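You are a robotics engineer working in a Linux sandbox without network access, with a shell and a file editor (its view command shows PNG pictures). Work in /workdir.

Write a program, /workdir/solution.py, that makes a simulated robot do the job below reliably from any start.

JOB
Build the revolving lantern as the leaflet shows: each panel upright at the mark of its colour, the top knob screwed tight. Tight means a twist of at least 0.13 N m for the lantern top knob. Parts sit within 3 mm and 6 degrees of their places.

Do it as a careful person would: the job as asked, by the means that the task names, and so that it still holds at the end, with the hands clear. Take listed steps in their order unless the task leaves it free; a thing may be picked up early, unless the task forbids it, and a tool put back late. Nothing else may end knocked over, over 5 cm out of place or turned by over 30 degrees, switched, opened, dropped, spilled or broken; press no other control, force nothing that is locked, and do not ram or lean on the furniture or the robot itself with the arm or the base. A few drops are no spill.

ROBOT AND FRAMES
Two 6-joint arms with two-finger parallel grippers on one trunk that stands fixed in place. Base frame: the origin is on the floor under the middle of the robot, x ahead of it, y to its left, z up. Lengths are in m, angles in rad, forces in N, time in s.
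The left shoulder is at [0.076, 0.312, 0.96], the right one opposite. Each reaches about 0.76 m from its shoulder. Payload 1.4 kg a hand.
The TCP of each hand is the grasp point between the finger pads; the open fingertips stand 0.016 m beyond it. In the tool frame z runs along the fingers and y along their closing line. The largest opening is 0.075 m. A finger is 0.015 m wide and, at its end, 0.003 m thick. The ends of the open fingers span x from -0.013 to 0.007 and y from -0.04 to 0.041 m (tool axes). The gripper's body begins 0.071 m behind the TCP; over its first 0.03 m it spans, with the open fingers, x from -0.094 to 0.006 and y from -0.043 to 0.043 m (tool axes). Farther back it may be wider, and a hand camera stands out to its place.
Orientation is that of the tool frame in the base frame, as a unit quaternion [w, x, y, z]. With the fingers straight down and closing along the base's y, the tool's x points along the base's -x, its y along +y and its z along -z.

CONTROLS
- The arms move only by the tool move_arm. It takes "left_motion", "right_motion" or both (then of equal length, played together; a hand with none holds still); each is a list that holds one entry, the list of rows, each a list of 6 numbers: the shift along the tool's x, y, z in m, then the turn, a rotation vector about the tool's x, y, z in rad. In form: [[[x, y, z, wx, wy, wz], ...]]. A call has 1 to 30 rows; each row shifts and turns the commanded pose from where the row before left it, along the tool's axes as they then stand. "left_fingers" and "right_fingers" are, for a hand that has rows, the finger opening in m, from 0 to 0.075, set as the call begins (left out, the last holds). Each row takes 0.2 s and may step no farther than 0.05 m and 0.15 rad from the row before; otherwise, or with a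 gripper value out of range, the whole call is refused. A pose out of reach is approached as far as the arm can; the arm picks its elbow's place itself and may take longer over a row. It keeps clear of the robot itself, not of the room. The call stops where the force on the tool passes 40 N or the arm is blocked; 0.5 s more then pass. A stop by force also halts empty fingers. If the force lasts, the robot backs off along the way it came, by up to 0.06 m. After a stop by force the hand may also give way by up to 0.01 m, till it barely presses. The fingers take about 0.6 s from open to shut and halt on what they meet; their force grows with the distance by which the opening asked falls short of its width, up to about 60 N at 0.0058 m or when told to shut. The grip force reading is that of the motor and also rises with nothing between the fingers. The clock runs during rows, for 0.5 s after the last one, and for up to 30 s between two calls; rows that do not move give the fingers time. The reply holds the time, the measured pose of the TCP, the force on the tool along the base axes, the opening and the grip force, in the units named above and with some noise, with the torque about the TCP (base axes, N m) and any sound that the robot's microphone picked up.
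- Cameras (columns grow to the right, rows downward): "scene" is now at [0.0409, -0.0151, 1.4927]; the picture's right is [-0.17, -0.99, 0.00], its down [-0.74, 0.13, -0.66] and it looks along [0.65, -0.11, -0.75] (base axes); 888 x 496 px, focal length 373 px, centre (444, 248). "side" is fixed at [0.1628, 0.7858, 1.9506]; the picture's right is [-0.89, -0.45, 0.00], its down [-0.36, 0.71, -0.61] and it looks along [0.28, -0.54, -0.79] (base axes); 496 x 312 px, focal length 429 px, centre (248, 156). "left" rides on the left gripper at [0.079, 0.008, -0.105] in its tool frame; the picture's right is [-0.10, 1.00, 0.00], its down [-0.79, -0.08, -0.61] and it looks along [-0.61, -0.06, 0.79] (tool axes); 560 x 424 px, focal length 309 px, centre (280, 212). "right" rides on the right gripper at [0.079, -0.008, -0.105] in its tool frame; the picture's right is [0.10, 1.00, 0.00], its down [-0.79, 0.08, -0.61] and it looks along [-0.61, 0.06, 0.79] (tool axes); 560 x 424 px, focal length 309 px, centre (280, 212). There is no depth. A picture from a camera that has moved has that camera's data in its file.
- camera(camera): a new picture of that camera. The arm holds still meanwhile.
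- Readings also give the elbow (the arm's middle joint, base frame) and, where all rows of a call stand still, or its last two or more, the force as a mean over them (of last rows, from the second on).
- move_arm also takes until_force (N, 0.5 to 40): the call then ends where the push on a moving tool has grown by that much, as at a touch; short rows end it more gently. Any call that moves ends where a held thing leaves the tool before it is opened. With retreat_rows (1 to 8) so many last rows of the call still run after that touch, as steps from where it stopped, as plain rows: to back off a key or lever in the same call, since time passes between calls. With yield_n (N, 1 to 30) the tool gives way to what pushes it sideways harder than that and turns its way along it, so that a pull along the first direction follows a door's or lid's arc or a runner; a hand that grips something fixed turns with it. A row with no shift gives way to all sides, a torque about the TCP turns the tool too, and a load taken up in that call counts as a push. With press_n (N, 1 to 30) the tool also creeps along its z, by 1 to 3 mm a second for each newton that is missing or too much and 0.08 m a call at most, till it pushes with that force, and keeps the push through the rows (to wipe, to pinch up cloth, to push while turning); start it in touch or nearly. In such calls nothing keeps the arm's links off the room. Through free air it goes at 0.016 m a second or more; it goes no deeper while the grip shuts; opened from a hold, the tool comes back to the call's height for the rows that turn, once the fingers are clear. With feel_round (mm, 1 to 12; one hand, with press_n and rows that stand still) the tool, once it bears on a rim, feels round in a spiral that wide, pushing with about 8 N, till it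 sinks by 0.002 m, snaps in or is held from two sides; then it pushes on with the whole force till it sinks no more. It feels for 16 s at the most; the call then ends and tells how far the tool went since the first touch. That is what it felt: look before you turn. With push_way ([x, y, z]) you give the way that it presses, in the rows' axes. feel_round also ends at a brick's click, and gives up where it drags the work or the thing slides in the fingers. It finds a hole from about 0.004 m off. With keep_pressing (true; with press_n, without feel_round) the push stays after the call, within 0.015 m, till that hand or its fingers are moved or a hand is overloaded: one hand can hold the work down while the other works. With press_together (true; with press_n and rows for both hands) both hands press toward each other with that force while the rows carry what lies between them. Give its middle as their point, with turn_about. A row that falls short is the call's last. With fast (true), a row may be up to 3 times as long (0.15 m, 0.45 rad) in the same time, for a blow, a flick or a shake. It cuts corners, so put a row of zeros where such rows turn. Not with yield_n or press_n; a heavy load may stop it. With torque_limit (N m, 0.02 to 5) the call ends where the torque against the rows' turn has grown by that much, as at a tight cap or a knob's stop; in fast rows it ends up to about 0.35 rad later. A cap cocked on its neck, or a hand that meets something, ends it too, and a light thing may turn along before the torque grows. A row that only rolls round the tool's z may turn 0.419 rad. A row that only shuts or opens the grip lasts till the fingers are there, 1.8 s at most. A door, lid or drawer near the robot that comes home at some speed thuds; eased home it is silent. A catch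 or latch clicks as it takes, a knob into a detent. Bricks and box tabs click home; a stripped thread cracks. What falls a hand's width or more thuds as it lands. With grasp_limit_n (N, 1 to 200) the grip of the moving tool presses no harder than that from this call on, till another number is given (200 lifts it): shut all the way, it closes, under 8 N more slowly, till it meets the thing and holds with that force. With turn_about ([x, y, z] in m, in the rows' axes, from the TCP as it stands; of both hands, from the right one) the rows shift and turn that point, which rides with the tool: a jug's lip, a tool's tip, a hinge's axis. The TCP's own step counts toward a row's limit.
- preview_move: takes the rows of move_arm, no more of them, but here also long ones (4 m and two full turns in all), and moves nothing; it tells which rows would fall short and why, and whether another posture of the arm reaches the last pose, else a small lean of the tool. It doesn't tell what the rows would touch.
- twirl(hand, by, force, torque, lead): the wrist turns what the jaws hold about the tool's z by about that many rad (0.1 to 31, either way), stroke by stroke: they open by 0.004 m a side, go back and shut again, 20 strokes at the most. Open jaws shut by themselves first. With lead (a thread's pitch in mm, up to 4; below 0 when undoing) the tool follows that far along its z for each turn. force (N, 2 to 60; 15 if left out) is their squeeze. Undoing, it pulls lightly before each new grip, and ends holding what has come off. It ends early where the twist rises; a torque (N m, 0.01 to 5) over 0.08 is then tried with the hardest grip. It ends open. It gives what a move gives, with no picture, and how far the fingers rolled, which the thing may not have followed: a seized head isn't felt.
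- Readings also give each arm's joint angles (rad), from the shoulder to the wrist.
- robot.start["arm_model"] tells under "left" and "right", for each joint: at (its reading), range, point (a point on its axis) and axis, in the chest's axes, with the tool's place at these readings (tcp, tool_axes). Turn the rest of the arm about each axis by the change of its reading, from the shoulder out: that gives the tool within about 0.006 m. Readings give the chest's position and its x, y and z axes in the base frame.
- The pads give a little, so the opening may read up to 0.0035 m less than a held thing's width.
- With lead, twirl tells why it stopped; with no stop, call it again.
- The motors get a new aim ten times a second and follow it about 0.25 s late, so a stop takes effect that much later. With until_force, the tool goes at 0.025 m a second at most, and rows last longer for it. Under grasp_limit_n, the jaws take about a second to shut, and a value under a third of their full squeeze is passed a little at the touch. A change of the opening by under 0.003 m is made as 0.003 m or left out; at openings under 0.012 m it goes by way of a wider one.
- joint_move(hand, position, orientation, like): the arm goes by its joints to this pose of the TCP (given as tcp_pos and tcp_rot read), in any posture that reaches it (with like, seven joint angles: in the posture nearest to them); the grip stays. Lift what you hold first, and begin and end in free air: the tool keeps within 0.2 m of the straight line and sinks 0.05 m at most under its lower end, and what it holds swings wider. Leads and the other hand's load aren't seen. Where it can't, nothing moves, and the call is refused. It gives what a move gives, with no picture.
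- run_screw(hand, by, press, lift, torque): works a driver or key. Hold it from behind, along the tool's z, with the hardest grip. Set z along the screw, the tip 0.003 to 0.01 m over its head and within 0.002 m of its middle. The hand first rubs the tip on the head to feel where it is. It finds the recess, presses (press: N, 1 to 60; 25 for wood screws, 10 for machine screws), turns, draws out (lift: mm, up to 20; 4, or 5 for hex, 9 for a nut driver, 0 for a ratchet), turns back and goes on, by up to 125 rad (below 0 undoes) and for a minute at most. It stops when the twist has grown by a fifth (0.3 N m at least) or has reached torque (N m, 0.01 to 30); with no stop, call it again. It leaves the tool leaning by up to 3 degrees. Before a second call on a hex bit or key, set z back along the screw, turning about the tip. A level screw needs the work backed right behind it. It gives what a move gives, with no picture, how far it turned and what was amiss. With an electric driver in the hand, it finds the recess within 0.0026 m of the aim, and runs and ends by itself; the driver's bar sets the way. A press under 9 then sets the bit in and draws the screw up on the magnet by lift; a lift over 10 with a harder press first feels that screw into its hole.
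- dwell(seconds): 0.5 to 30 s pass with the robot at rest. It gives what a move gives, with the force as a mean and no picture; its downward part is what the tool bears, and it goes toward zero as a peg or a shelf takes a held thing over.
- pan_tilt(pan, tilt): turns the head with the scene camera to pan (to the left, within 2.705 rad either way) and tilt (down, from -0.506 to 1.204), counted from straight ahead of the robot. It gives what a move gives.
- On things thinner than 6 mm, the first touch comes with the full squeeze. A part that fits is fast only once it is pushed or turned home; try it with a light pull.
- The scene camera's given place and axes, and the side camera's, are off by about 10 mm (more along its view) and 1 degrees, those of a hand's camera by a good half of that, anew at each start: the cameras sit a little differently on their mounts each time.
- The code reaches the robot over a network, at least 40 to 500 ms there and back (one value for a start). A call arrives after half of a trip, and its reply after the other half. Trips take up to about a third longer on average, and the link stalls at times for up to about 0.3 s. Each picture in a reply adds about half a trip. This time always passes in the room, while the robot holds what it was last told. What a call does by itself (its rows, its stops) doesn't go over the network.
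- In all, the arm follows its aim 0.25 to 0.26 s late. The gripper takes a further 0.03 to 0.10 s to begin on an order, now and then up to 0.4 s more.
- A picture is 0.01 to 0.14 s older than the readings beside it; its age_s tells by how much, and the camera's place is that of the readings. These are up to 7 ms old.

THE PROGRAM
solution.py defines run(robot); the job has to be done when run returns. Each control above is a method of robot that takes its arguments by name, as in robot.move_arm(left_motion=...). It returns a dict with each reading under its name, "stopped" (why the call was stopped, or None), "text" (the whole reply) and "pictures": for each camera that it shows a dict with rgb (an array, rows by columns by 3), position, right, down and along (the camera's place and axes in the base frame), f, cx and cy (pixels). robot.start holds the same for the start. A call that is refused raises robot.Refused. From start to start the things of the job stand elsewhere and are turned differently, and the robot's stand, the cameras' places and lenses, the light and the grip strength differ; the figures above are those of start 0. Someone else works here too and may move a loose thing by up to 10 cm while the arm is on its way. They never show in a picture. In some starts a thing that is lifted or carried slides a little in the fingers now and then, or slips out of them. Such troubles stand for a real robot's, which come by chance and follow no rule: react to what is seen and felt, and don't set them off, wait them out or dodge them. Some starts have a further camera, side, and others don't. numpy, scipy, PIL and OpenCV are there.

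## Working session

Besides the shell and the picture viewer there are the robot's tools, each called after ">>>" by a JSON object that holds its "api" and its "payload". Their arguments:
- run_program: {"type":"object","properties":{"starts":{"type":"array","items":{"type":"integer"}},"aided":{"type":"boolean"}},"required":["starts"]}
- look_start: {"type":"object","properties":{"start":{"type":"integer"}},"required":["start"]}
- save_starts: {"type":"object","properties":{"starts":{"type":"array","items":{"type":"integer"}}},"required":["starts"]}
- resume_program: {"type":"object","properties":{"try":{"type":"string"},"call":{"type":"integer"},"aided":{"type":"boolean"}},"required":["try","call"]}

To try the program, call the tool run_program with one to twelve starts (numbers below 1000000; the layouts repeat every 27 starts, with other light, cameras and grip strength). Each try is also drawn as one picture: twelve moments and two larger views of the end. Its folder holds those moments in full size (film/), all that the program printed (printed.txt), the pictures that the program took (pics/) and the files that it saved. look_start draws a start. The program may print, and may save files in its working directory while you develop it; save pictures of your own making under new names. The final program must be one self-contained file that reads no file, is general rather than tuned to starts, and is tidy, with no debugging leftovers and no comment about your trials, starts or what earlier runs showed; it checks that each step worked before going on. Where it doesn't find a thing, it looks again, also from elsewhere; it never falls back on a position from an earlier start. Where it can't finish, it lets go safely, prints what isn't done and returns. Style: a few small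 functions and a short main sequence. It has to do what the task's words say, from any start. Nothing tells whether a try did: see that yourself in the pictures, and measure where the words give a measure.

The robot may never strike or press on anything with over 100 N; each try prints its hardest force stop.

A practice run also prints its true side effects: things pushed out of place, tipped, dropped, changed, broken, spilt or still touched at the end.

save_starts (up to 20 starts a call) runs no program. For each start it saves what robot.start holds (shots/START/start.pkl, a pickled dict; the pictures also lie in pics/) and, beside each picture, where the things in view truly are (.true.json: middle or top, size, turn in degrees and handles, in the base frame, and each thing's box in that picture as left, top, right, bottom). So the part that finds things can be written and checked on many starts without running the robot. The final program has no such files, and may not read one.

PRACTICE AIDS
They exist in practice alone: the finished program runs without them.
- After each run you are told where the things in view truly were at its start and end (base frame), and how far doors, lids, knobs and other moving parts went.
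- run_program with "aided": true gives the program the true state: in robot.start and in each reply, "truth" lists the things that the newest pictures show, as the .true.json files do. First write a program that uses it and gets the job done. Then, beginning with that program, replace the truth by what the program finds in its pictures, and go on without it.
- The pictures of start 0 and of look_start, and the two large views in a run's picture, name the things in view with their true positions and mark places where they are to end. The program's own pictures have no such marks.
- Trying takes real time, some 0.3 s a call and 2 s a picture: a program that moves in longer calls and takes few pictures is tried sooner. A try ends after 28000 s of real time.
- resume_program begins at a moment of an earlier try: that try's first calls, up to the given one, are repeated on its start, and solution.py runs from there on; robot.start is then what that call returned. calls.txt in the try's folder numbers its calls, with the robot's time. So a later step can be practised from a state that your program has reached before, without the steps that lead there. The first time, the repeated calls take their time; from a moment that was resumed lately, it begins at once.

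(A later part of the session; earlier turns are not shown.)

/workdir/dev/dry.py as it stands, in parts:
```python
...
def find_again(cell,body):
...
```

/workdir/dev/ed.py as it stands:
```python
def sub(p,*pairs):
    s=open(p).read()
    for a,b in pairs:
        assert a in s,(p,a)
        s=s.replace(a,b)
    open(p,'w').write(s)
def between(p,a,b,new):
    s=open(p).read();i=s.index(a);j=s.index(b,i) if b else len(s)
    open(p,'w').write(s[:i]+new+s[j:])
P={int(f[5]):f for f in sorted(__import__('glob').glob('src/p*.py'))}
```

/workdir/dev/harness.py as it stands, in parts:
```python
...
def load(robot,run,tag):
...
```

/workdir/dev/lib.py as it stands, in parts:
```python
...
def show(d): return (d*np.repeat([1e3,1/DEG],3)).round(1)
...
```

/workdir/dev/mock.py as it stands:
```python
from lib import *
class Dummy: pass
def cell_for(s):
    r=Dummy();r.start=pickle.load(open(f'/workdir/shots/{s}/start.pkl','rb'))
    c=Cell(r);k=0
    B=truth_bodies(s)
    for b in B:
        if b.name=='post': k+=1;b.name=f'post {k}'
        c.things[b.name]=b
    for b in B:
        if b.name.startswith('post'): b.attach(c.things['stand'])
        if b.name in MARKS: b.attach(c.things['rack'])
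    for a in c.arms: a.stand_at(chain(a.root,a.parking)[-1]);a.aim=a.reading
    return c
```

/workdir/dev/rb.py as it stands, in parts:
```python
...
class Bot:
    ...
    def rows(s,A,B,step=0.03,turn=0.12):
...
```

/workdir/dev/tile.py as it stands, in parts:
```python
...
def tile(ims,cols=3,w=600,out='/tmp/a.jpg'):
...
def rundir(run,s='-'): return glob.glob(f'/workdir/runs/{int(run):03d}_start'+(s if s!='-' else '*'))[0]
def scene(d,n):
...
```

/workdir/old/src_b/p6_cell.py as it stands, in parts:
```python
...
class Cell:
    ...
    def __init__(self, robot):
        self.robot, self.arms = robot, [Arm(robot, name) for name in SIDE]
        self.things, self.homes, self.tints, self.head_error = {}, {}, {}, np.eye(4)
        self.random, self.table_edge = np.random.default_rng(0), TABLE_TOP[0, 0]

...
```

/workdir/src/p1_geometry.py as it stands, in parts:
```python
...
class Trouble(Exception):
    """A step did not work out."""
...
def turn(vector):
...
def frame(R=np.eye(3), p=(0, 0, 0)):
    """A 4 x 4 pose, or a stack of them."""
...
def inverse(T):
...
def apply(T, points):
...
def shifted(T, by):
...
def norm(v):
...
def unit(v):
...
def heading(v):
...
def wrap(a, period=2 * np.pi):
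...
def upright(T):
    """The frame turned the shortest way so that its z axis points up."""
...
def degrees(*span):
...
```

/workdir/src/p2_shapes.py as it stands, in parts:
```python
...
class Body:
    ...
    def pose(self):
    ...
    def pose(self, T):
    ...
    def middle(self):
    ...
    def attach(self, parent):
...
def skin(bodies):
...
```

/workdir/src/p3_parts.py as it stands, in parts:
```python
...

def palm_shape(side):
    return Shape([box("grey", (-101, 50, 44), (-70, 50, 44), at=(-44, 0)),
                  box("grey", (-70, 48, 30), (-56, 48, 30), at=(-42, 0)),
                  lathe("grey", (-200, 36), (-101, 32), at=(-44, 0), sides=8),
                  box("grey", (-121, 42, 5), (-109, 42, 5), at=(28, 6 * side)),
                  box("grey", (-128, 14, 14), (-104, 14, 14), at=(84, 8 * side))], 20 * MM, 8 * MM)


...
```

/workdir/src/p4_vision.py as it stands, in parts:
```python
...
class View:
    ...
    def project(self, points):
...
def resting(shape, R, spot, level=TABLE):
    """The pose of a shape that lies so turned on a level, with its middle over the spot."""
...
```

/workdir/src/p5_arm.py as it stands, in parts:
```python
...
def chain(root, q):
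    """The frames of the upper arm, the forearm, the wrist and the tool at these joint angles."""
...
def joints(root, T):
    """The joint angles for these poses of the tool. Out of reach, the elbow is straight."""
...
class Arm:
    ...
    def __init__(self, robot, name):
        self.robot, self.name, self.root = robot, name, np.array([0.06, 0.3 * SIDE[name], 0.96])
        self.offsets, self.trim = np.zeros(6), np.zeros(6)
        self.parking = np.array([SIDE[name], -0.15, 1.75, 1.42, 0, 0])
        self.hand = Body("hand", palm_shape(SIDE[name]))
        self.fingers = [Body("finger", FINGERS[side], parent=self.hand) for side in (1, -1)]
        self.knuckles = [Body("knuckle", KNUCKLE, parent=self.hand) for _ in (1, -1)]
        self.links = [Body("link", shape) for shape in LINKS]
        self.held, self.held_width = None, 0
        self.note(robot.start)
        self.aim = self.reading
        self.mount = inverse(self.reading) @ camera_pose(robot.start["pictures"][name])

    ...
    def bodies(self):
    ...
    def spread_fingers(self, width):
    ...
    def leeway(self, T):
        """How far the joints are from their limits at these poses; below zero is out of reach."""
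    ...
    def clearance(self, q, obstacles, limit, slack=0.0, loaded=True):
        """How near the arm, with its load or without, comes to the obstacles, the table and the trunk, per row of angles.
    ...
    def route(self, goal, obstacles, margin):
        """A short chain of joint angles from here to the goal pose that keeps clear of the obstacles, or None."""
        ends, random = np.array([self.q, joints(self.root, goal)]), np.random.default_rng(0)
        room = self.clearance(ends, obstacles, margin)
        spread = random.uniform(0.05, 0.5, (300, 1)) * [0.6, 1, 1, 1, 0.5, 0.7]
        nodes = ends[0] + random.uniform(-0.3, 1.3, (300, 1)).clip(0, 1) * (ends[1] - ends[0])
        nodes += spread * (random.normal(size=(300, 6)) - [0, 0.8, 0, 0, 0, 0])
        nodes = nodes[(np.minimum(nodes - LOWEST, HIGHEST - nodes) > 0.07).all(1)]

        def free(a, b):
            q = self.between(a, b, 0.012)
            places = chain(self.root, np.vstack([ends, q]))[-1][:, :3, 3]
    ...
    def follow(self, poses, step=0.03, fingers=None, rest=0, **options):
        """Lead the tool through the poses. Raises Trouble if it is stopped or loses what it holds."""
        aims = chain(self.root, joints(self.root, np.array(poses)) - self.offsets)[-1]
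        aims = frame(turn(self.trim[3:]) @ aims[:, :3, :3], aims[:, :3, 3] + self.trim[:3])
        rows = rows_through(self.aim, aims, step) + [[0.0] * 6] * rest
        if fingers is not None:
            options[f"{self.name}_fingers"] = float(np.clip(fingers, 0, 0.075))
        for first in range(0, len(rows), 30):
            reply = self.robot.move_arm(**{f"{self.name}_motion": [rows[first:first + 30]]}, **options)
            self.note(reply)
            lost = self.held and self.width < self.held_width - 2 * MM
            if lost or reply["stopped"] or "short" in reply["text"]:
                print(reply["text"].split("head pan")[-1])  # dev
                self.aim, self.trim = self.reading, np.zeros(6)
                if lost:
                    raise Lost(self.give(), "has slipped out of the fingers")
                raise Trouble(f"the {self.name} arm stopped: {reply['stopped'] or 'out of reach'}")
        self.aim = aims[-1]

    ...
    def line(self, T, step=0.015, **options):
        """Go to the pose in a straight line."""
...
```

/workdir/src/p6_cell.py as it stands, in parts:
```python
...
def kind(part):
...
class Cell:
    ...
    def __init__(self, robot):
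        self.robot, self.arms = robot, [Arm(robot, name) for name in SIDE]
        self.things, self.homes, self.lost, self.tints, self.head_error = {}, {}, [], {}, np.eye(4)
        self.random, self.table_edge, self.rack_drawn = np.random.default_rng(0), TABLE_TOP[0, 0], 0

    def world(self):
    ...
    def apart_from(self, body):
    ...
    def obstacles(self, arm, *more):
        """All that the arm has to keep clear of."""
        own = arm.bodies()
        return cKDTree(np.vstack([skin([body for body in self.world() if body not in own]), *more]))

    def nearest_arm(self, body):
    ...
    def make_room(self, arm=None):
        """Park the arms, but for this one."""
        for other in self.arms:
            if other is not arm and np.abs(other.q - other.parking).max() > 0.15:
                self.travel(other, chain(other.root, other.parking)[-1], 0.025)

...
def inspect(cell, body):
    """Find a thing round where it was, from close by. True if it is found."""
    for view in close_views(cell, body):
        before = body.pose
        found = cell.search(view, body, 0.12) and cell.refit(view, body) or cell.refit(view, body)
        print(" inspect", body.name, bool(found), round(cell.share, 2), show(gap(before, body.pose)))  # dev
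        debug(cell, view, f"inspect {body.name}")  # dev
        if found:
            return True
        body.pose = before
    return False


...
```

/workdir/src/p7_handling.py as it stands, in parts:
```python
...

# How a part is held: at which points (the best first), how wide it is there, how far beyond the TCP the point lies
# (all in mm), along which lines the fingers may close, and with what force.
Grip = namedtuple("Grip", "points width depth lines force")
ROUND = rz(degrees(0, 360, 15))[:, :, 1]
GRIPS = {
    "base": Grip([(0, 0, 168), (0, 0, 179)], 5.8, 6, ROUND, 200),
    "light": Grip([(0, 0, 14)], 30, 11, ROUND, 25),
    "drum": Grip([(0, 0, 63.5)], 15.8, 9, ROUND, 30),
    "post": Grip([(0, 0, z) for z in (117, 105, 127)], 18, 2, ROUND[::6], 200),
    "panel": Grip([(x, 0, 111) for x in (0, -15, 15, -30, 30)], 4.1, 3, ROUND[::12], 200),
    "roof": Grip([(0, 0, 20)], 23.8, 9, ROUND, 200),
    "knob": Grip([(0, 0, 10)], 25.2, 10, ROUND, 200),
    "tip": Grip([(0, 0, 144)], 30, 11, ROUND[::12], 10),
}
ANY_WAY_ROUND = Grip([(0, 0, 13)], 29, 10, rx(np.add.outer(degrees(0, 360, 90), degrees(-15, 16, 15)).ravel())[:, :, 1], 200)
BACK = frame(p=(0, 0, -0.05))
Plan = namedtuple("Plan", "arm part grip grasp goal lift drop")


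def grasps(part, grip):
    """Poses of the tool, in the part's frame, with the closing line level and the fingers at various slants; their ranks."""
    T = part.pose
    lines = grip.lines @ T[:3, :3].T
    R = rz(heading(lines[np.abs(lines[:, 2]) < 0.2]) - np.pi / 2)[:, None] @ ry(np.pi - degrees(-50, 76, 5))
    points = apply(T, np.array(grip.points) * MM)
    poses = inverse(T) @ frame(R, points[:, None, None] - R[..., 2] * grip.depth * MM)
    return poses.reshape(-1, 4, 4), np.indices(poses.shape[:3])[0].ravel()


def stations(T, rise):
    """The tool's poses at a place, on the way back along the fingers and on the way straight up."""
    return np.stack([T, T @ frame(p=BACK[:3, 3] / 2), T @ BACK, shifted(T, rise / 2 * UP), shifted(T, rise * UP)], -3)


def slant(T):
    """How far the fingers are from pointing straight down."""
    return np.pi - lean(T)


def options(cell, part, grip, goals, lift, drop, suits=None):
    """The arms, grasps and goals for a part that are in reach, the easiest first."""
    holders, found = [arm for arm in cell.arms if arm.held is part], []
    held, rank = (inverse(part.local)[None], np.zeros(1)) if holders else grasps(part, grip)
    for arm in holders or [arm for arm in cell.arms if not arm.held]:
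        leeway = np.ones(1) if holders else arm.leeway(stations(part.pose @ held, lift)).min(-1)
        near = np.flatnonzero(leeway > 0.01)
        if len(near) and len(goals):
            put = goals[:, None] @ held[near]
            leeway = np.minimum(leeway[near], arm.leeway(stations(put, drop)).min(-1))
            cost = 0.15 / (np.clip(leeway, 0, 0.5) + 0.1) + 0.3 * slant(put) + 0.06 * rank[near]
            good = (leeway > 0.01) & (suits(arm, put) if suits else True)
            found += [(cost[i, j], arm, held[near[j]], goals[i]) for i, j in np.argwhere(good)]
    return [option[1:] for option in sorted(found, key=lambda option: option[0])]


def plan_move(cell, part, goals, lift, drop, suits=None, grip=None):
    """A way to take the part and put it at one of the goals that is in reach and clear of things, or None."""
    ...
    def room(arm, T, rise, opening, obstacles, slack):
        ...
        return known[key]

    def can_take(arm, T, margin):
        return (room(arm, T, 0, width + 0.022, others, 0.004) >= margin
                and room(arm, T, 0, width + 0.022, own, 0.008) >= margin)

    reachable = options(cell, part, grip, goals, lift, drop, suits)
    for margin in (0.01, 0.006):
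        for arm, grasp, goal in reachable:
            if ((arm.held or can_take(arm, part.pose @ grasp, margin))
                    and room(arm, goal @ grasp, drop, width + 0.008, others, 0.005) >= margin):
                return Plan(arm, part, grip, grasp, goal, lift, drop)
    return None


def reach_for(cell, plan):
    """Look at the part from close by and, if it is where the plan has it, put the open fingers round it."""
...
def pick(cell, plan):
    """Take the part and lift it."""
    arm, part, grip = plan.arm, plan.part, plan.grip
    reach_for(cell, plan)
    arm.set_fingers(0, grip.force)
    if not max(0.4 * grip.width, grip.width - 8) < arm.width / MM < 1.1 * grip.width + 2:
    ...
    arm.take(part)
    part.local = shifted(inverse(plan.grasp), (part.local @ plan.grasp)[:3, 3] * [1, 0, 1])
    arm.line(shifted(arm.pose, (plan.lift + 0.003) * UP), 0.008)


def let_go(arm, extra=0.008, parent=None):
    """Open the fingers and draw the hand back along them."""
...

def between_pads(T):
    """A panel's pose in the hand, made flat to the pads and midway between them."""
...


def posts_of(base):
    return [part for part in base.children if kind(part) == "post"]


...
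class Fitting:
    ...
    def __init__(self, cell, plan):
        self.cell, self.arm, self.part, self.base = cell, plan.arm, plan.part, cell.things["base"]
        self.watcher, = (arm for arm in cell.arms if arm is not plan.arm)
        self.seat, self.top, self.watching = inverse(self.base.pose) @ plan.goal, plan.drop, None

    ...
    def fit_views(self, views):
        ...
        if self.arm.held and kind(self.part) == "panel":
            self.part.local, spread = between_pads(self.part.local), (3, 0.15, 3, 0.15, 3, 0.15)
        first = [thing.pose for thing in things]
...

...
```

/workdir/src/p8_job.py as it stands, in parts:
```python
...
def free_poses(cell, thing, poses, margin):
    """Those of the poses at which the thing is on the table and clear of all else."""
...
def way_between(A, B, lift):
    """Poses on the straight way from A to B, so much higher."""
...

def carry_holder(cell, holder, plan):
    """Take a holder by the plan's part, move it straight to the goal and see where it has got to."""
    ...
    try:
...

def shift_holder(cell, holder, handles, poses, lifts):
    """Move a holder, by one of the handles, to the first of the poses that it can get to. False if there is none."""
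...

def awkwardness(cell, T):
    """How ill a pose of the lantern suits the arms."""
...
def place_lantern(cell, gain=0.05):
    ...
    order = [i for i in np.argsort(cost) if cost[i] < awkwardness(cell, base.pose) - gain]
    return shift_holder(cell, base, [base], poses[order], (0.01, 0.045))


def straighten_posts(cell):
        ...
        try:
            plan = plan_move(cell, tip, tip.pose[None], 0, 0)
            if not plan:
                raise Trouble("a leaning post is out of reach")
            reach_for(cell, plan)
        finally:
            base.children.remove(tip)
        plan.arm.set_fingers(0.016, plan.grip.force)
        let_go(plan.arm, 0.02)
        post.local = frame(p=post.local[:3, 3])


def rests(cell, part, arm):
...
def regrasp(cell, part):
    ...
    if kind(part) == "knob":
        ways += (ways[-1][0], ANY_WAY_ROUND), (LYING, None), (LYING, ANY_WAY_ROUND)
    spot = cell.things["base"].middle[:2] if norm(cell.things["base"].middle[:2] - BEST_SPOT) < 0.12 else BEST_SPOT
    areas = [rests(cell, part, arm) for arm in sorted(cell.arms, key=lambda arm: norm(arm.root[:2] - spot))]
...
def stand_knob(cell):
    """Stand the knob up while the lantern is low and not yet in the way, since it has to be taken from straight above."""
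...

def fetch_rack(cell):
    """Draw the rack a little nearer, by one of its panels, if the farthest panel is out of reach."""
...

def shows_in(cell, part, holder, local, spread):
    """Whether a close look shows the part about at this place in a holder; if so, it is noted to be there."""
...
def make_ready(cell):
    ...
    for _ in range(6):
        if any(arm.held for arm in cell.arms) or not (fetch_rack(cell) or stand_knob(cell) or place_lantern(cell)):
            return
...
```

```bash
cd /workdir/dev; cat > /tmp/t23.py <<'E'
import sys;sys.path.insert(0,'/workdir/dev')
from mock import *
for s in range(30):
    c=cell_for(s);out=[]
    if 'red' not in c.things: continue
    for name in 'red','green':
      p=c.things[name];arm=c.nearest_arm(p);held,rank=grasps(p,GRIPS['panel']);row=[]
      for tilt in 0,4,8:
        best=np.zeros(1)
        for sg in 1,-1:
            T=p.pose@frame(rx(sg*tilt*DEG))@held
            ok=(slant(T)<55*DEG);lee=arm.leeway(stations(T[ok],.026)).min(-1)
            if lee.max()>best.max(): best=lee
        row.append((int((best>.01).sum()),float(best.max().round(2))))
      out.append((round(float(norm((p.middle-arm.root)[:2])),3),round(wrap(heading(p.pose[:3,1])-heading(p.middle-arm.root),np.pi)/DEG),row))
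    print(s,out[0],out[1][2][0], {n:round(float(min(norm((c.things[n].middle-a.root)[:2]) for a in c.arms)),2) for n in ('roof','knob','drum','light','base')})
E
python3 /tmp/t23.py
```

```text
0 (0.495, -2, [(0, 0.0), (143, 0.25), (187, 0.43)]) (172, 0.28) {'roof': 0.65, 'knob': 0.42, 'drum': 0.55, 'light': 0.36, 'base': 0.49}
1 (0.462, 14, [(136, 0.43), (154, 0.55), (164, 0.66)]) (163, 0.55) {'roof': 0.53, 'knob': 0.62, 'drum': 0.58, 'light': 0.47, 'base': 0.5}
2 (0.51, -8, [(4, 0.04), (124, 0.28), (162, 0.46)]) (148, 0.32) {'roof': 0.65, 'knob': 0.52, 'drum': 0.63, 'light': 0.52, 'base': 0.46}
3 (0.465, 13, [(134, 0.4), (154, 0.53), (166, 0.64)]) (166, 0.54) {'roof': 0.54, 'knob': 0.52, 'drum': 0.61, 'light': 0.44, 'base': 0.54}
4 (0.413, -11, [(173, 0.47), (176, 0.58), (180, 0.67)]) (181, 0.56) {'roof': 0.46, 'knob': 0.38, 'drum': 0.58, 'light': 0.31, 'base': 0.5}
5 (0.53, -10, [(0, 0.0), (82, 0.23), (139, 0.43)]) (125, 0.31) {'roof': 0.72, 'knob': 0.71, 'drum': 0.65, 'light': 0.37, 'base': 0.52}
6 (0.477, 10, [(122, 0.28), (155, 0.43), (174, 0.57)]) (168, 0.44) {'roof': 0.61, 'knob': 0.59, 'drum': 0.67, 'light': 0.56, 'base': 0.49}
7 (0.417, -8, [(179, 0.41), (185, 0.53), (189, 0.64)]) (189, 0.51) {'roof': 0.53, 'knob': 0.57, 'drum': 0.43, 'light': 0.32, 'base': 0.48}
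8 (0.461, -6, [(141, 0.25), (178, 0.41), (189, 0.55)]) (187, 0.41) {'roof': 0.53, 'knob': 0.43, 'drum': 0.58, 'light': 0.57, 'base': 0.47}
9 (0.471, 24, [(123, 0.68), (131, 0.78), (136, 0.83)]) (136, 0.78) {'roof': 0.61, 'knob': 0.6, 'drum': 0.66, 'light': 0.46, 'base': 0.47}
10 (0.475, -8, [(123, 0.24), (162, 0.41), (179, 0.55)]) (174, 0.42) {'roof': 0.57, 'knob': 0.5, 'drum': 0.34, 'light': 0.44, 'base': 0.56}
11 (0.511, -16, [(85, 0.37), (115, 0.52), (141, 0.64)]) (133, 0.55) {'roof': 0.65, 'knob': 0.68, 'drum': 0.47, 'light': 0.31, 'base': 0.56}
12 (0.424, 6, [(180, 0.37), (190, 0.5), (191, 0.61)]) (190, 0.47) {'roof': 0.63, 'knob': 0.63, 'drum': 0.53, 'light': 0.53, 'base': 0.39}
13 (0.467, -12, [(135, 0.35), (158, 0.5), (171, 0.61)]) (169, 0.5) {'roof': 0.59, 'knob': 0.6, 'drum': 0.68, 'light': 0.31, 'base': 0.51}
14 (0.428, 11, [(167, 0.43), (174, 0.56), (179, 0.65)]) (180, 0.54) {'roof': 0.54, 'knob': 0.5, 'drum': 0.38, 'light': 0.29, 'base': 0.51}
15 (0.506, -13, [(75, 0.24), (126, 0.42), (153, 0.57)]) (144, 0.45) {'roof': 0.57, 'knob': 0.56, 'drum': 0.63, 'light': 0.64, 'base': 0.51}
16 (0.529, 6, [(0, 0.0), (32, 0.11), (144, 0.36)]) (119, 0.21) {'roof': 0.67, 'knob': 0.69, 'drum': 0.67, 'light': 0.52, 'base': 0.53}
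17 (0.56, 16, [(0, 0.0), (25, 0.22), (93, 0.52)]) (89, 0.42) {'roof': 0.63, 'knob': 0.52, 'drum': 0.63, 'light': 0.5, 'base': 0.5}
18 (0.522, 28, [(87, 0.69), (103, 0.77), (110, 0.85)]) (110, 0.8) {'roof': 0.52, 'knob': 0.6, 'drum': 0.5, 'light': 0.42, 'base': 0.54}
19 (0.439, -12, [(157, 0.43), (169, 0.56), (175, 0.65)]) (176, 0.55) {'roof': 0.51, 'knob': 0.41, 'drum': 0.27, 'light': 0.56, 'base': 0.48}
20 (0.46, 4, [(142, 0.23), (183, 0.39), (193, 0.54)]) (192, 0.39) {'roof': 0.5, 'knob': 0.53, 'drum': 0.28, 'light': 0.58, 'base': 0.46}
21 (0.514, -2, [(0, 0.0), (93, 0.15), (166, 0.37)]) (142, 0.21) {'roof': 0.61, 'knob': 0.65, 'drum': 0.61, 'light': 0.66, 'base': 0.51}
22 (0.528, 0, [(0, 0.0), (0, 0.0), (142, 0.29)]) (104, 0.13) {'roof': 0.62, 'knob': 0.51, 'drum': 0.65, 'light': 0.47, 'base': 0.53}
23 (0.399, 8, [(186, 0.45), (186, 0.56), (187, 0.65)]) (188, 0.53) {'roof': 0.51, 'knob': 0.62, 'drum': 0.62, 'light': 0.55, 'base': 0.51}
24 (0.5, 1, [(0, 0.0), (133, 0.22), (182, 0.41)]) (164, 0.25) {'roof': 0.61, 'knob': 0.62, 'drum': 0.25, 'light': 0.29, 'base': 0.47}
25 (0.498, 5, [(9, 0.05), (141, 0.28), (178, 0.46)]) (166, 0.31) {'roof': 0.58, 'knob': 0.59, 'drum': 0.39, 'light': 0.6, 'base': 0.52}
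26 (0.489, 6, [(78, 0.15), (152, 0.34), (181, 0.5)]) (171, 0.36) {'roof': 0.64, 'knob': 0.59, 'drum': 0.65, 'light': 0.34, 'base': 0.56}
27 (0.495, -2, [(0, 0.0), (143, 0.25), (187, 0.43)]) (172, 0.28) {'roof': 0.65, 'knob': 0.42, 'drum': 0.55, 'light': 0.36, 'base': 0.49}
28 (0.462, 14, [(136, 0.43), (154, 0.55), (164, 0.66)]) (163, 0.55) {'roof': 0.53, 'knob': 0.62, 'drum': 0.58, 'light': 0.47, 'base': 0.5}
29 (0.51, -8, [(4, 0.04), (124, 0.28), (162, 0.46)]) (148, 0.32) {'roof': 0.65, 'knob': 0.52, 'drum': 0.63, 'light': 0.52, 'base': 0.46}
```

```bash
cd /workdir/dev; cat > /tmp/t24.py <<'E'
import sys;sys.path.insert(0,'/workdir/dev')
from mock import *
for s,name in (5,'roof'),(5,'knob'),(16,'knob'),(11,'knob'):
  c=cell_for(s);part=c.things[name];arm=c.nearest_arm(part)
  for n in list(c.things):
      if n.startswith('post') or n in MARKS: c.things[n].attach(None);del c.things[n]
  print(s,name,part.middle.round(3),round(heading(part.middle-arm.root)/DEG),'axis',round(heading(part.pose[:3,2])/DEG),{n:b.middle[:2].round(2) for n,b in c.things.items()})
  for grip in [GRIPS[name]]+[ANY_WAY_ROUND]*(name=='knob'):
    held,rank=grasps(part,grip)
    lee=arm.leeway(stations(part.pose@held,.02)).min(-1)
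    others=cKDTree(skin(c.apart_from(part)));own=cKDTree(skin([part]))
    arm.spread_fingers(grip.width*MM+.022);rows=[]
    for h,l in zip(held[lee>-.03],lee[lee>-.03]):
        T=part.pose@h;q=joints(arm.root,stations(T,0))
        rows.append((round(slant(T)/DEG),round(heading(T[:3,2])/DEG),float(l.round(2)),float(arm.clearance(q[:3],others,.02,.004,False).min().round(4)),float(arm.clearance(q[:3],own,.02,.008,False).min().round(4))))
    print('  ',len(rows),sorted(rows,key=lambda r:-min(r[3:]))[:8])
E
python3 /tmp/t24.py
```

```text
5 roof [0.777 0.324 0.752] 2 axis 0 {'light': array([ 0.4 , -0.15]), 'base': array([0.49, 0.01]), 'roof': array([0.78, 0.32]), 'knob': array([0.71, 0.01]), 'drum': array([ 0.68, -0.11]), 'stand': array([0.45, 0.28]), 'rack': array([ 0.51, -0.36])}
   16 [(60, -11, 0.15, -0.0084, -0.0084), (60, 4, 0.24, -0.0084, -0.0084), (60, 19, 0.05, -0.0084, -0.0084), (65, -11, 0.36, -0.0211, -0.0211), (65, 4, 0.42, -0.0211, -0.0211), (65, 19, 0.3, -0.0211, -0.0211), (70, -26, 0.21, -0.0335, -0.0335), (70, -11, 0.48, -0.0335, -0.0335)]
5 knob [0.706 0.007 0.753] -24 axis 122 {'light': array([ 0.4 , -0.15]), 'base': array([0.49, 0.01]), 'roof': array([0.78, 0.32]), 'knob': array([0.71, 0.01]), 'drum': array([ 0.68, -0.11]), 'stand': array([0.45, 0.28]), 'rack': array([ 0.51, -0.36])}
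   2 [(70, -58, 0.03, -0.0401, -0.0401), (75, -58, 0.19, -0.0522, -0.0522)]
   6 [(60, -43, 0.16, -0.0149, -0.0149), (65, -43, 0.36, -0.0276, -0.0276), (70, -58, 0.1, -0.0401, -0.0401), (70, -43, 0.47, -0.0401, -0.0401), (75, -58, 0.23, -0.0522, -0.0522), (75, -43, 0.54, -0.0522, -0.0522)]
16 knob [ 0.738 -0.189  0.753] 9 axis -63 {'light': array([0.57, 0.2 ]), 'base': array([0.53, 0.05]), 'roof': array([0.7, 0.5]), 'knob': array([ 0.74, -0.19]), 'drum': array([0.71, 0.14]), 'stand': array([0.46, 0.3 ]), 'rack': array([ 0.51, -0.23])}
   0 []
   17 [(50, 12, 0.28, 0.0015, 0.0112), (50, 27, 0.13, 0.0002, 0.0112), (55, 12, 0.5, -0.0019, -0.0019), (55, 27, 0.4, -0.0019, -0.0019), (55, 42, -0.0, -0.0019, -0.0019), (60, 12, 0.64, -0.0149, -0.0149), (60, 27, 0.56, -0.0149, -0.0149), (60, 42, 0.29, -0.0149, -0.0149)]
11 knob [ 0.716 -0.115  0.753] 16 axis 117 {'light': array([0.37, 0.29]), 'base': array([0.55, 0.02]), 'roof': array([0.71, 0.27]), 'knob': array([ 0.72, -0.12]), 'drum': array([ 0.51, -0.17]), 'stand': array([0.46, 0.26]), 'rack': array([ 0.49, -0.4 ])}
   0 []
   17 [(50, 27, 0.29, 0.003, 0.0112), (50, 12, 0.33, 0.0006, 0.0112), (55, 12, 0.54, -0.0019, -0.0019), (55, 27, 0.5, -0.0019, -0.0019), (55, 42, 0.3, -0.0019, -0.0019), (60, 12, 0.67, -0.0149, -0.0149), (60, 27, 0.64, -0.0149, -0.0149), (60, 42, 0.47, -0.0149, -0.0149)]
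```

```bash
cd /workdir/dev; cat > /tmp/t25.py <<'E'
import sys;sys.path.insert(0,'/workdir/dev')
from tile import *
found=[]
for run,s in (27,'31'),(28,'35'),(28,'36'):
  d=rundir(run,s);L=[l.split() for l in open(d+'/views.txt')]
  for l in [l for l in L if l[1]=='sight'][1::2]:
    k=pickle.load(open(f'{d}/v/{int(l[0]):03d}.pkl','rb'))
    i=int(np.argmin([w for q,w,m in k['arms']]));q,w,m=k['arms'][i];T=chain(np.array([.06,.3*(1,-1)[i],.96]),q)[-1]
    p=apply(inverse(k['pose']),(T@m)[:3,3]);px=p[:2]/p[2]*k['f']+(280,212)
    side=abs(unit(k['pose'][:3,3]-(T@m)[:3,3])@T[:3,1])
    if p[2]>0 and 40<px[0]<520 and 170<px[1]<390 and 130<px[0]<430: found.append((side/p[2],d,int(l[0]),i,px,p[2],side))
found.sort(key=lambda f:-f[0]);ims=[];seen=set()
for f in found:
    key=(f[1],round(f[4][0]/40),round(f[4][1]/40))
    if key in seen or len(ims)>=6: continue
    seen.add(key);k,v,c=scene(f[1],f[2]);a=c.arms[f[3]];print(f[1:])
    x,y=(f[4]-50).astype(int);im=cv2.resize(v.image[y:y+100,x:x+100].astype(np.uint8),None,fx=6,fy=6,interpolation=cv2.INTER_CUBIC)
    pts=(v.project(apply(a.pose,a.hand.shape.solids[-1][1]))-(x,y))*6
    cv2.polylines(im,[cv2.convexHull(pts.astype(np.int32))],True,(255,0,255),1)
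    for j,col in (0,(255,0,0)),(2,(0,0,255)):
        o=(a.pose@a.mount)[:3,3];e=((v.project(np.array([o,o+.02*a.pose[:3,j]]))-(x,y))*6).astype(int);cv2.line(im,tuple(map(int,e[0])),tuple(map(int,e[1])),col,2)
    ims.append(np.ascontiguousarray(im[::-1,::-1,::-1]))
tile(ims,3,600)
E
python3 /tmp/t25.py
```

```text
('/workdir/runs/027_start31', 121, 1, array([242.2131, 330.4218]), np.float64(0.25601199431106675), np.float64(0.9692666927740687))
('/workdir/runs/028_start36', 47, 1, array([136.5076, 184.3546]), np.float64(0.24893704286106755), np.float64(0.9350269448844235))
('/workdir/runs/027_start31', 73, 0, array([383.7481, 382.672 ]), np.float64(0.2586384416049826), np.float64(0.9549597557927735))
('/workdir/runs/027_start31', 125, 1, array([222.3984, 290.8611]), np.float64(0.2674737135563172), np.float64(0.9872424794048513))
('/workdir/runs/027_start31', 127, 1, array([158.5746, 249.2978]), np.float64(0.2654843613659406), np.float64(0.9735444720882607))
('/workdir/runs/027_start31', 71, 0, array([376.7166, 356.8161]), np.float64(0.2649329823596395), np.float64(0.9674160279944172))
```

View /tmp/a.jpg

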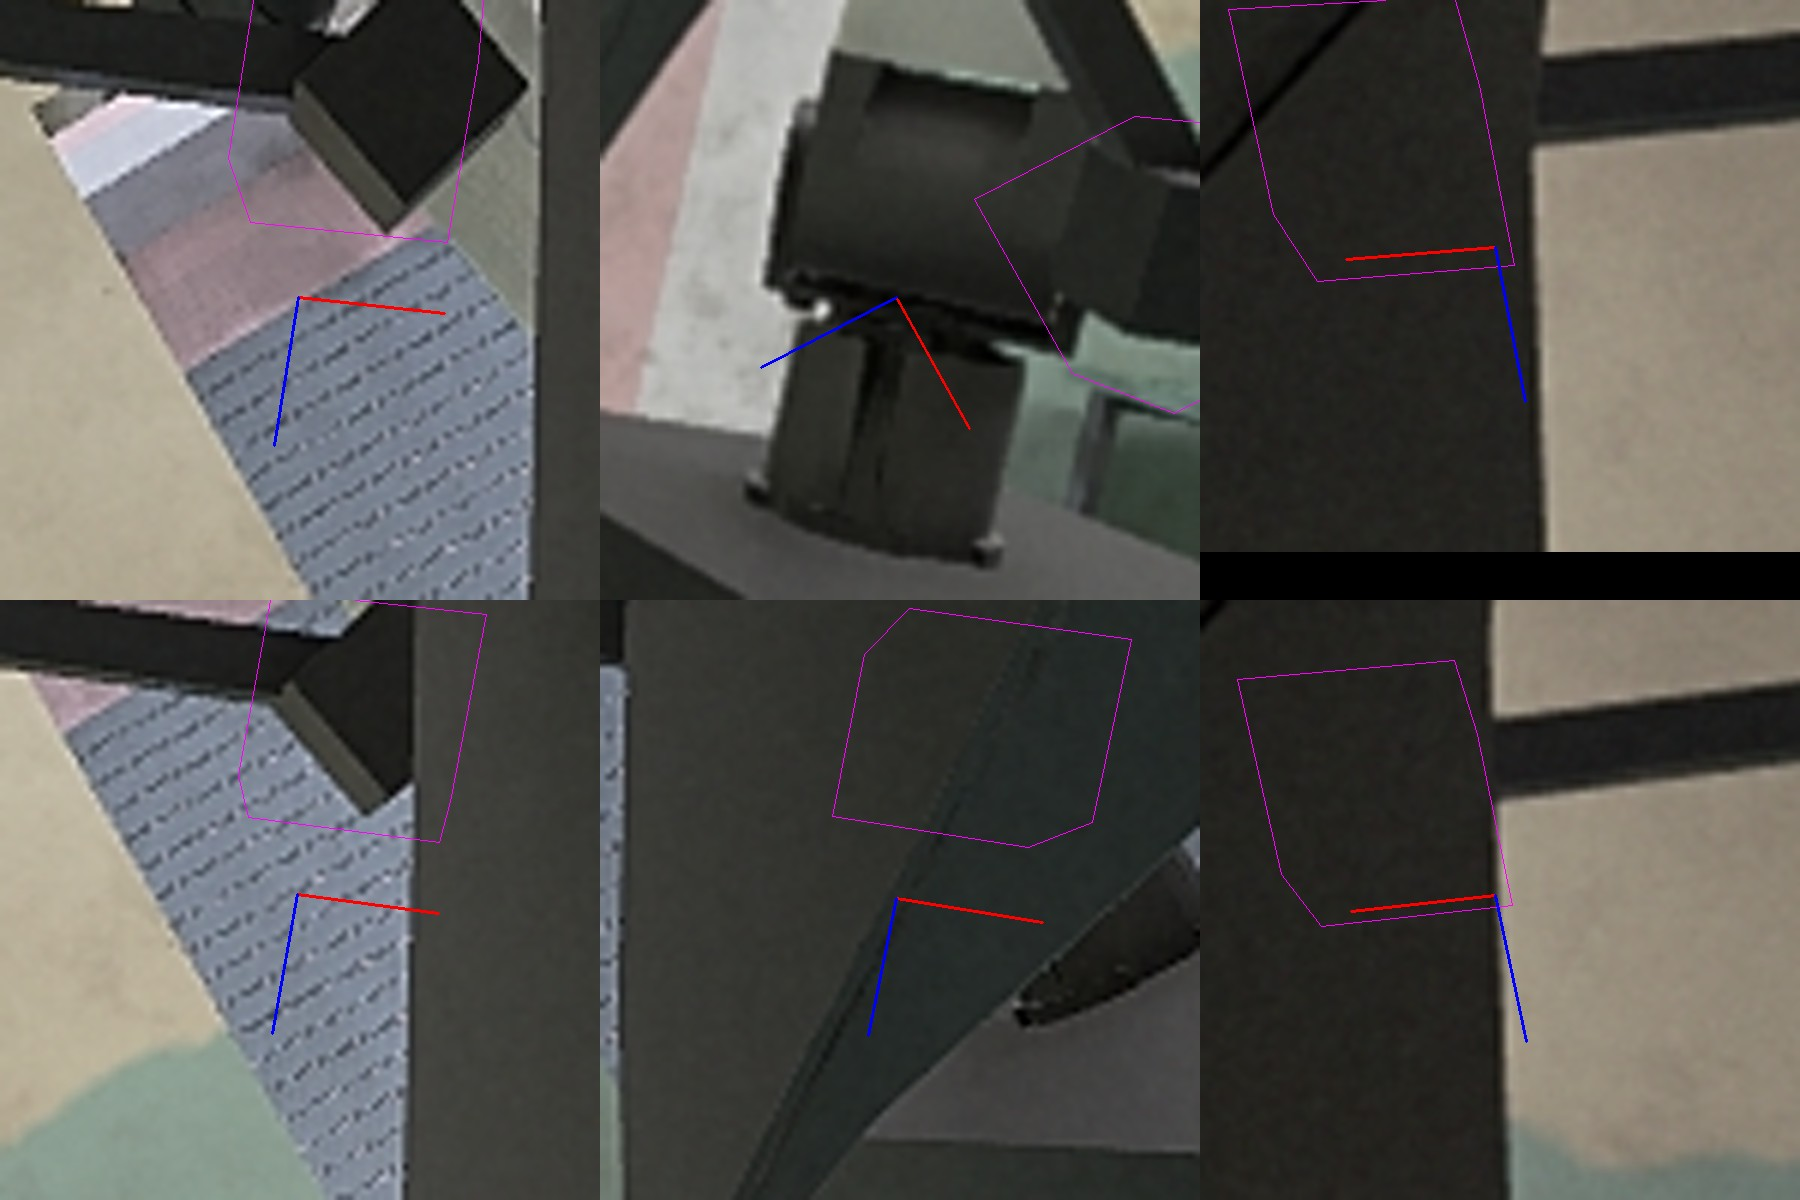

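```bash
cd /workdir; python3 - <<'E'
import sys;sys.path.insert(0,'dev')
from ed import *
sub(P[3],('''                  box("grey", (-128, 14, 14), (-104, 14, 14), at=(84, 8 * side))], 20 * MM, 8 * MM)''',
'''                  ("grey", camera + np.array([91, 9 * side, -121]) * MM)], 20 * MM, 8 * MM)'''),
('''def palm_shape(side):
''','''def palm_shape(side):
    camera = box("grey", (-11, 11, 12), (11, 11, 12))[1] @ ry(38 * DEG)
'''))
sub(P[5],('''        ends, random = np.array([self.q, joints(self.root, goal)]), np.random.default_rng(0)
''','''        ends, random = np.array([self.q, joints(self.root, goal)]), self.random
'''),('''        self.held, self.held_width = None, 0
        self.note''','''        self.held, self.held_width, self.random = None, 0, np.random.default_rng(0)
        self.note'''),
('''                print(reply["text"].split("head pan")[-1])  # dev
''','''                print([line for line in reply["text"].split("\\n") if "short" in line or "stop" in line])  # dev
'''))
sub(P[6],('''        self.random, self.table_edge, self.rack_drawn = np.random.default_rng(0), TABLE_TOP[0, 0], 0''','''        self.random, self.table_edge = np.random.default_rng(0), TABLE_TOP[0, 0]'''),
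('''        """All that the arm has to keep clear of."""
        own = arm.bodies()
        return cKDTree(np.vstack([skin([body for body in self.world() if body not in own]), *more]))
''','''        """All that the arm has to keep clear of; the other arm gets a wide berth."""
        own, other = arm.bodies(), self.other_arm(arm)
        berth = skin([other.hand, *other.links[1:]]) + 0.018 * np.vstack([np.eye(3), -np.eye(3)])[:, None]
        return cKDTree(np.vstack([skin([body for body in self.world() if body not in own]), *berth, *more]))

    def other_arm(self, arm):
        return self.arms[arm is self.arms[0]]
'''),
('''        for other in self.arms:
            if other is not arm and''','''        for other in self.random.permutation(self.arms):
            if other is not arm and'''),
('''        if found:
            return True
        body.pose = before''','''        if found:
            body.pose = resting(body.shape, body.pose[:3, :3], body.middle)
            return True
        body.pose = before'''))
between(P[7],'# How a part is held','def stations(','''# How a part is held: at which points (the best first), how wide it is there, how far beyond the TCP the point lies
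# (all in mm), along which lines the fingers may close, with what force, and how far off level (degrees).
Grip = namedtuple("Grip", "points width depth lines force tilts", defaults=[(0,)])
ROUND = rz(degrees(0, 360, 15))[:, :, 1]
GRIPS = {
    "base": Grip([(0, 0, 168), (0, 0, 179)], 5.8, 6, ROUND, 200),
    "light": Grip([(0, 0, 14)], 30, 11, ROUND, 25),
    "drum": Grip([(0, 0, 63.5)], 15.8, 9, ROUND, 30),
    "post": Grip([(0, 0, z) for z in (117, 105, 127)], 18, 2, ROUND[::6], 200),
    "panel": Grip([(x, 0, 111) for x in (0, -15, 15, -30, 30)], 4.1, 3, ROUND[::12], 200, (0, -4, 4, -7.5, 7.5)),
    "roof": Grip([(0, 0, 20)], 23.8, 9, ROUND, 200),
    "knob": Grip([(0, 0, 10)], 25.2, 10, ROUND, 200),
    "tip": Grip([(0, 0, 144)], 30, 11, ROUND[::12], 10),
}
# Grips that only serve to bring a part nearer.
ASKEW = rx(np.add.outer(degrees(0, 360, 90), degrees(-15, 16, 15)).ravel())[:, :, 1]
KNOB_ASKEW = Grip([(0, 0, 13)], 29, 10, ASKEW, 200)
KNOB_AT_A_STRETCH = Grip([(3, 0, 12)], 29, 12, rx(degrees(0, 360, 10))[:, :, 1], 200, (0, -10, 10, -20, 20))
ROOF_BARS = [Grip([R @ (x, 0, 9) for x in (-27, 27)], 24, 13, rz(degrees(-20, 21, 10))[:, :, 1] @ R.T, 200)
             for R in rz(degrees(0, 360, 90))]
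BACK = frame(p=(0, 0, -0.05))
Plan = namedtuple("Plan", "arm part grip grasp goal lift drop")


def grasps(part, grip):
    """Poses of the tool, in the part's frame, with the fingers at various slants, and their ranks."""
    T, tilts = part.pose, np.array(grip.tilts)
    lines = grip.lines @ T[:3, :3].T
    R = rz(heading(lines[np.abs(lines[:, 2]) < 0.2]) - np.pi / 2) @ rx(tilts * DEG)[:, None]
    R = R[:, :, None] @ ry(np.pi - degrees(-50, 76, 5))
    points = apply(T, np.array(grip.points) * MM)
    poses = inverse(T) @ frame(R, points[:, None, None, None] - R[..., 2] * grip.depth * MM)
    point, tilt = np.indices(poses.shape[:4])[:2].reshape(2, -1)
    return poses.reshape(-1, 4, 4), point + np.abs(tilts[tilt])


def between_pads(part, T):
    """A part's poses in the hand once the fingers have shut: a panel lies flat to the pads, midway between them."""
    if kind(part) != "panel":
        return T
    T = frame(turn(np.cross(T[..., :3, 1] * np.sign(T[..., 1, 1:2]), [0, 1, 0]))) @ T
    return shifted(T, -T[..., :3, 3] * [0, 1, 0])


''')
between(P[7],'def between_pads(T):','def posts_of','')
sub(P[7],('''            self.part.local, spread = between_pads(self.part.local), (3''','''            self.part.local, spread = between_pads(self.part, self.part.local), (3'''),
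('''"""The arms, grasps and goals for a part that are in reach, the easiest first."""''','''"""The ways of moving a part that are in reach, the easiest first: arm, grasp, goal and the tool's pose there."""'''),
('''            put = goals[:, None] @ held[near]
''','''            put = goals[:, None] @ inverse(between_pads(part, inverse(held[near])))
'''),
('''held[near[j]], goals[i]) for''','''held[near[j]], goals[i], put[i, j]) for'''),
('''for arm, grasp, goal in reachable:''','''for arm, grasp, goal, put in reachable:'''),
('''room(arm, goal @ grasp, drop,''','''room(arm, put, drop,'''),
('''    part.local = shifted(inverse(plan.grasp), (part.local @ plan.grasp)[:3, 3] * [1, 0, 1])
''','''    part.local = between_pads(part, shifted(inverse(plan.grasp), (part.local @ plan.grasp)[:3, 3] * [1, 0, 1]))
'''),
('''        self.watcher, = (arm for arm in cell.arms if arm is not plan.arm)
''','''        self.watcher = cell.other_arm(plan.arm)
'''))
between(P[8],'def carry_holder(','def awkwardness','''def carry_lantern(cell, plan):
    """Take the lantern by its rod, move it straight to the goal and see where it has got to."""
    arm, at = plan.arm, plan.goal @ plan.grasp
    try:
        pick(cell, plan)
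        arm.line(shifted(at, plan.lift * UP), 0.01)
    finally:
        if arm.held:
            arm.line(shifted(arm.pose, (at[2, 3] - 0.003 - arm.pose[2, 3]) * UP), 0.005, rest=1)
            let_go(arm, 0.02)
        plan.part.pose = resting(plan.part.shape, upright(plan.part.pose)[:3, :3], plan.part.middle)
    find_again(cell, plan.part)


''')
sub(P[8],('''    return shift_holder(cell, base, [base], poses[order], (0.01, 0.045))
''','''    for pose, lift in itertools.product(itertools.islice(free_poses(cell, base, poses[order], 0.012), 40), (0.01, 0.045)):
        way = way_between(base.pose, pose, lift)[1:]
        plan = len(list(free_poses(cell, base, way, 0.006))) == len(way) and plan_move(cell, base, pose[None], lift, lift)
        if plan:
            print("shift", show(gap(base.pose, pose)), lift)  # dev
            carry_lantern(cell, plan)
            return True
    return False
'''),
('''        try:
            plan = plan_move(cell, tip, tip.pose[None], 0, 0)
            if not plan:
                raise Trouble("a leaning post is out of reach")
            reach_for(cell, plan)
        finally:
            base.children.remove(tip)
''','''        base.children.remove(tip)
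        plan = plan_move(cell, tip, tip.pose[None], 0, 0)
        if not plan:
            raise Trouble("a leaning post is out of reach")
        reach_for(cell, plan)
'''),
('''        ways += (ways[-1][0], ANY_WAY_ROUND), (LYING, None), (LYING, ANY_WAY_ROUND)
''','''        ways += (ways[-1][0], KNOB_ASKEW), (LYING, None), (LYING, KNOB_ASKEW), (LYING, KNOB_AT_A_STRETCH)
    if kind(part) == "roof":
        ways += [(SPIN[::2], grip) for grip in ROOF_BARS]
'''),
('(fetch_rack(cell) or stand_knob(cell)','(stand_knob(cell)'))
between(P[8],'def fetch_rack','def shows_in','')
E
cd dev; (OMP_NUM_THREADS=1 python3 dry.py '[5,17,22]' > /tmp/d1.txt 2>&1 &) ; OMP_NUM_THREADS=1 python3 dry.py '[16,11,0]'; sleep 15; cat /tmp/d1.txt
```

```text
layout 16
   regrasp knob right 51 51 lean 90 [ 0.35 -0.38] True
   regrasp knob right 0 0 lean 90 [ 0.33 -0.4 ] False
   regrasp knob right 35 35 lean 20 [ 0.36 -0.42] False
   shift [  36.3 -207.    -0.2    0.     0.   -21. ] 0.01
   lantern [ 0.34 -0.04] -5
    31 s
layout 11
   regrasp knob right 50 50 lean 90 [ 0.32 -0.23] True
   regrasp knob right 20 50 lean 20 [ 0.36 -0.5 ] False
   shift [106.1 189.5  -0.2   0.    0.   40. ] 0.01
   lantern [ 0.34 -0.04] -5
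    25 s
layout 0
   regrasp knob right 40 30 lean 20 [ 0.48 -0.18] False
   shift [ -44.2 -140.7   -0.2    0.     0.   -33. ] 0.01
   lantern [0.34 0.04] -5
    25 s
layout 5
   shift [-159.5   21.8   -0.2    0.     0.   -32. ] 0.01
   lantern [ 0.34 -0.04] -5
   regrasp roof left 50 50 lean 0 [0.36 0.5 ] True
   Trying again: the knob is out of reach.
   Trying again: the knob is out of reach.
   Trying again: the knob is out of reach.
   FAILED knob [0.706 0.007 0.753]
    40 s
layout 17
   regrasp knob right 5 5 lean 90 [ 0.36 -0.24] False
   regrasp knob right 35 35 lean 20 [ 0.33 -0.5 ] False
   shift [  48.2 -150.7   -0.2    0.     0.    16. ] 0.01
   lantern [ 0.34 -0.04] -5
    24 s
```

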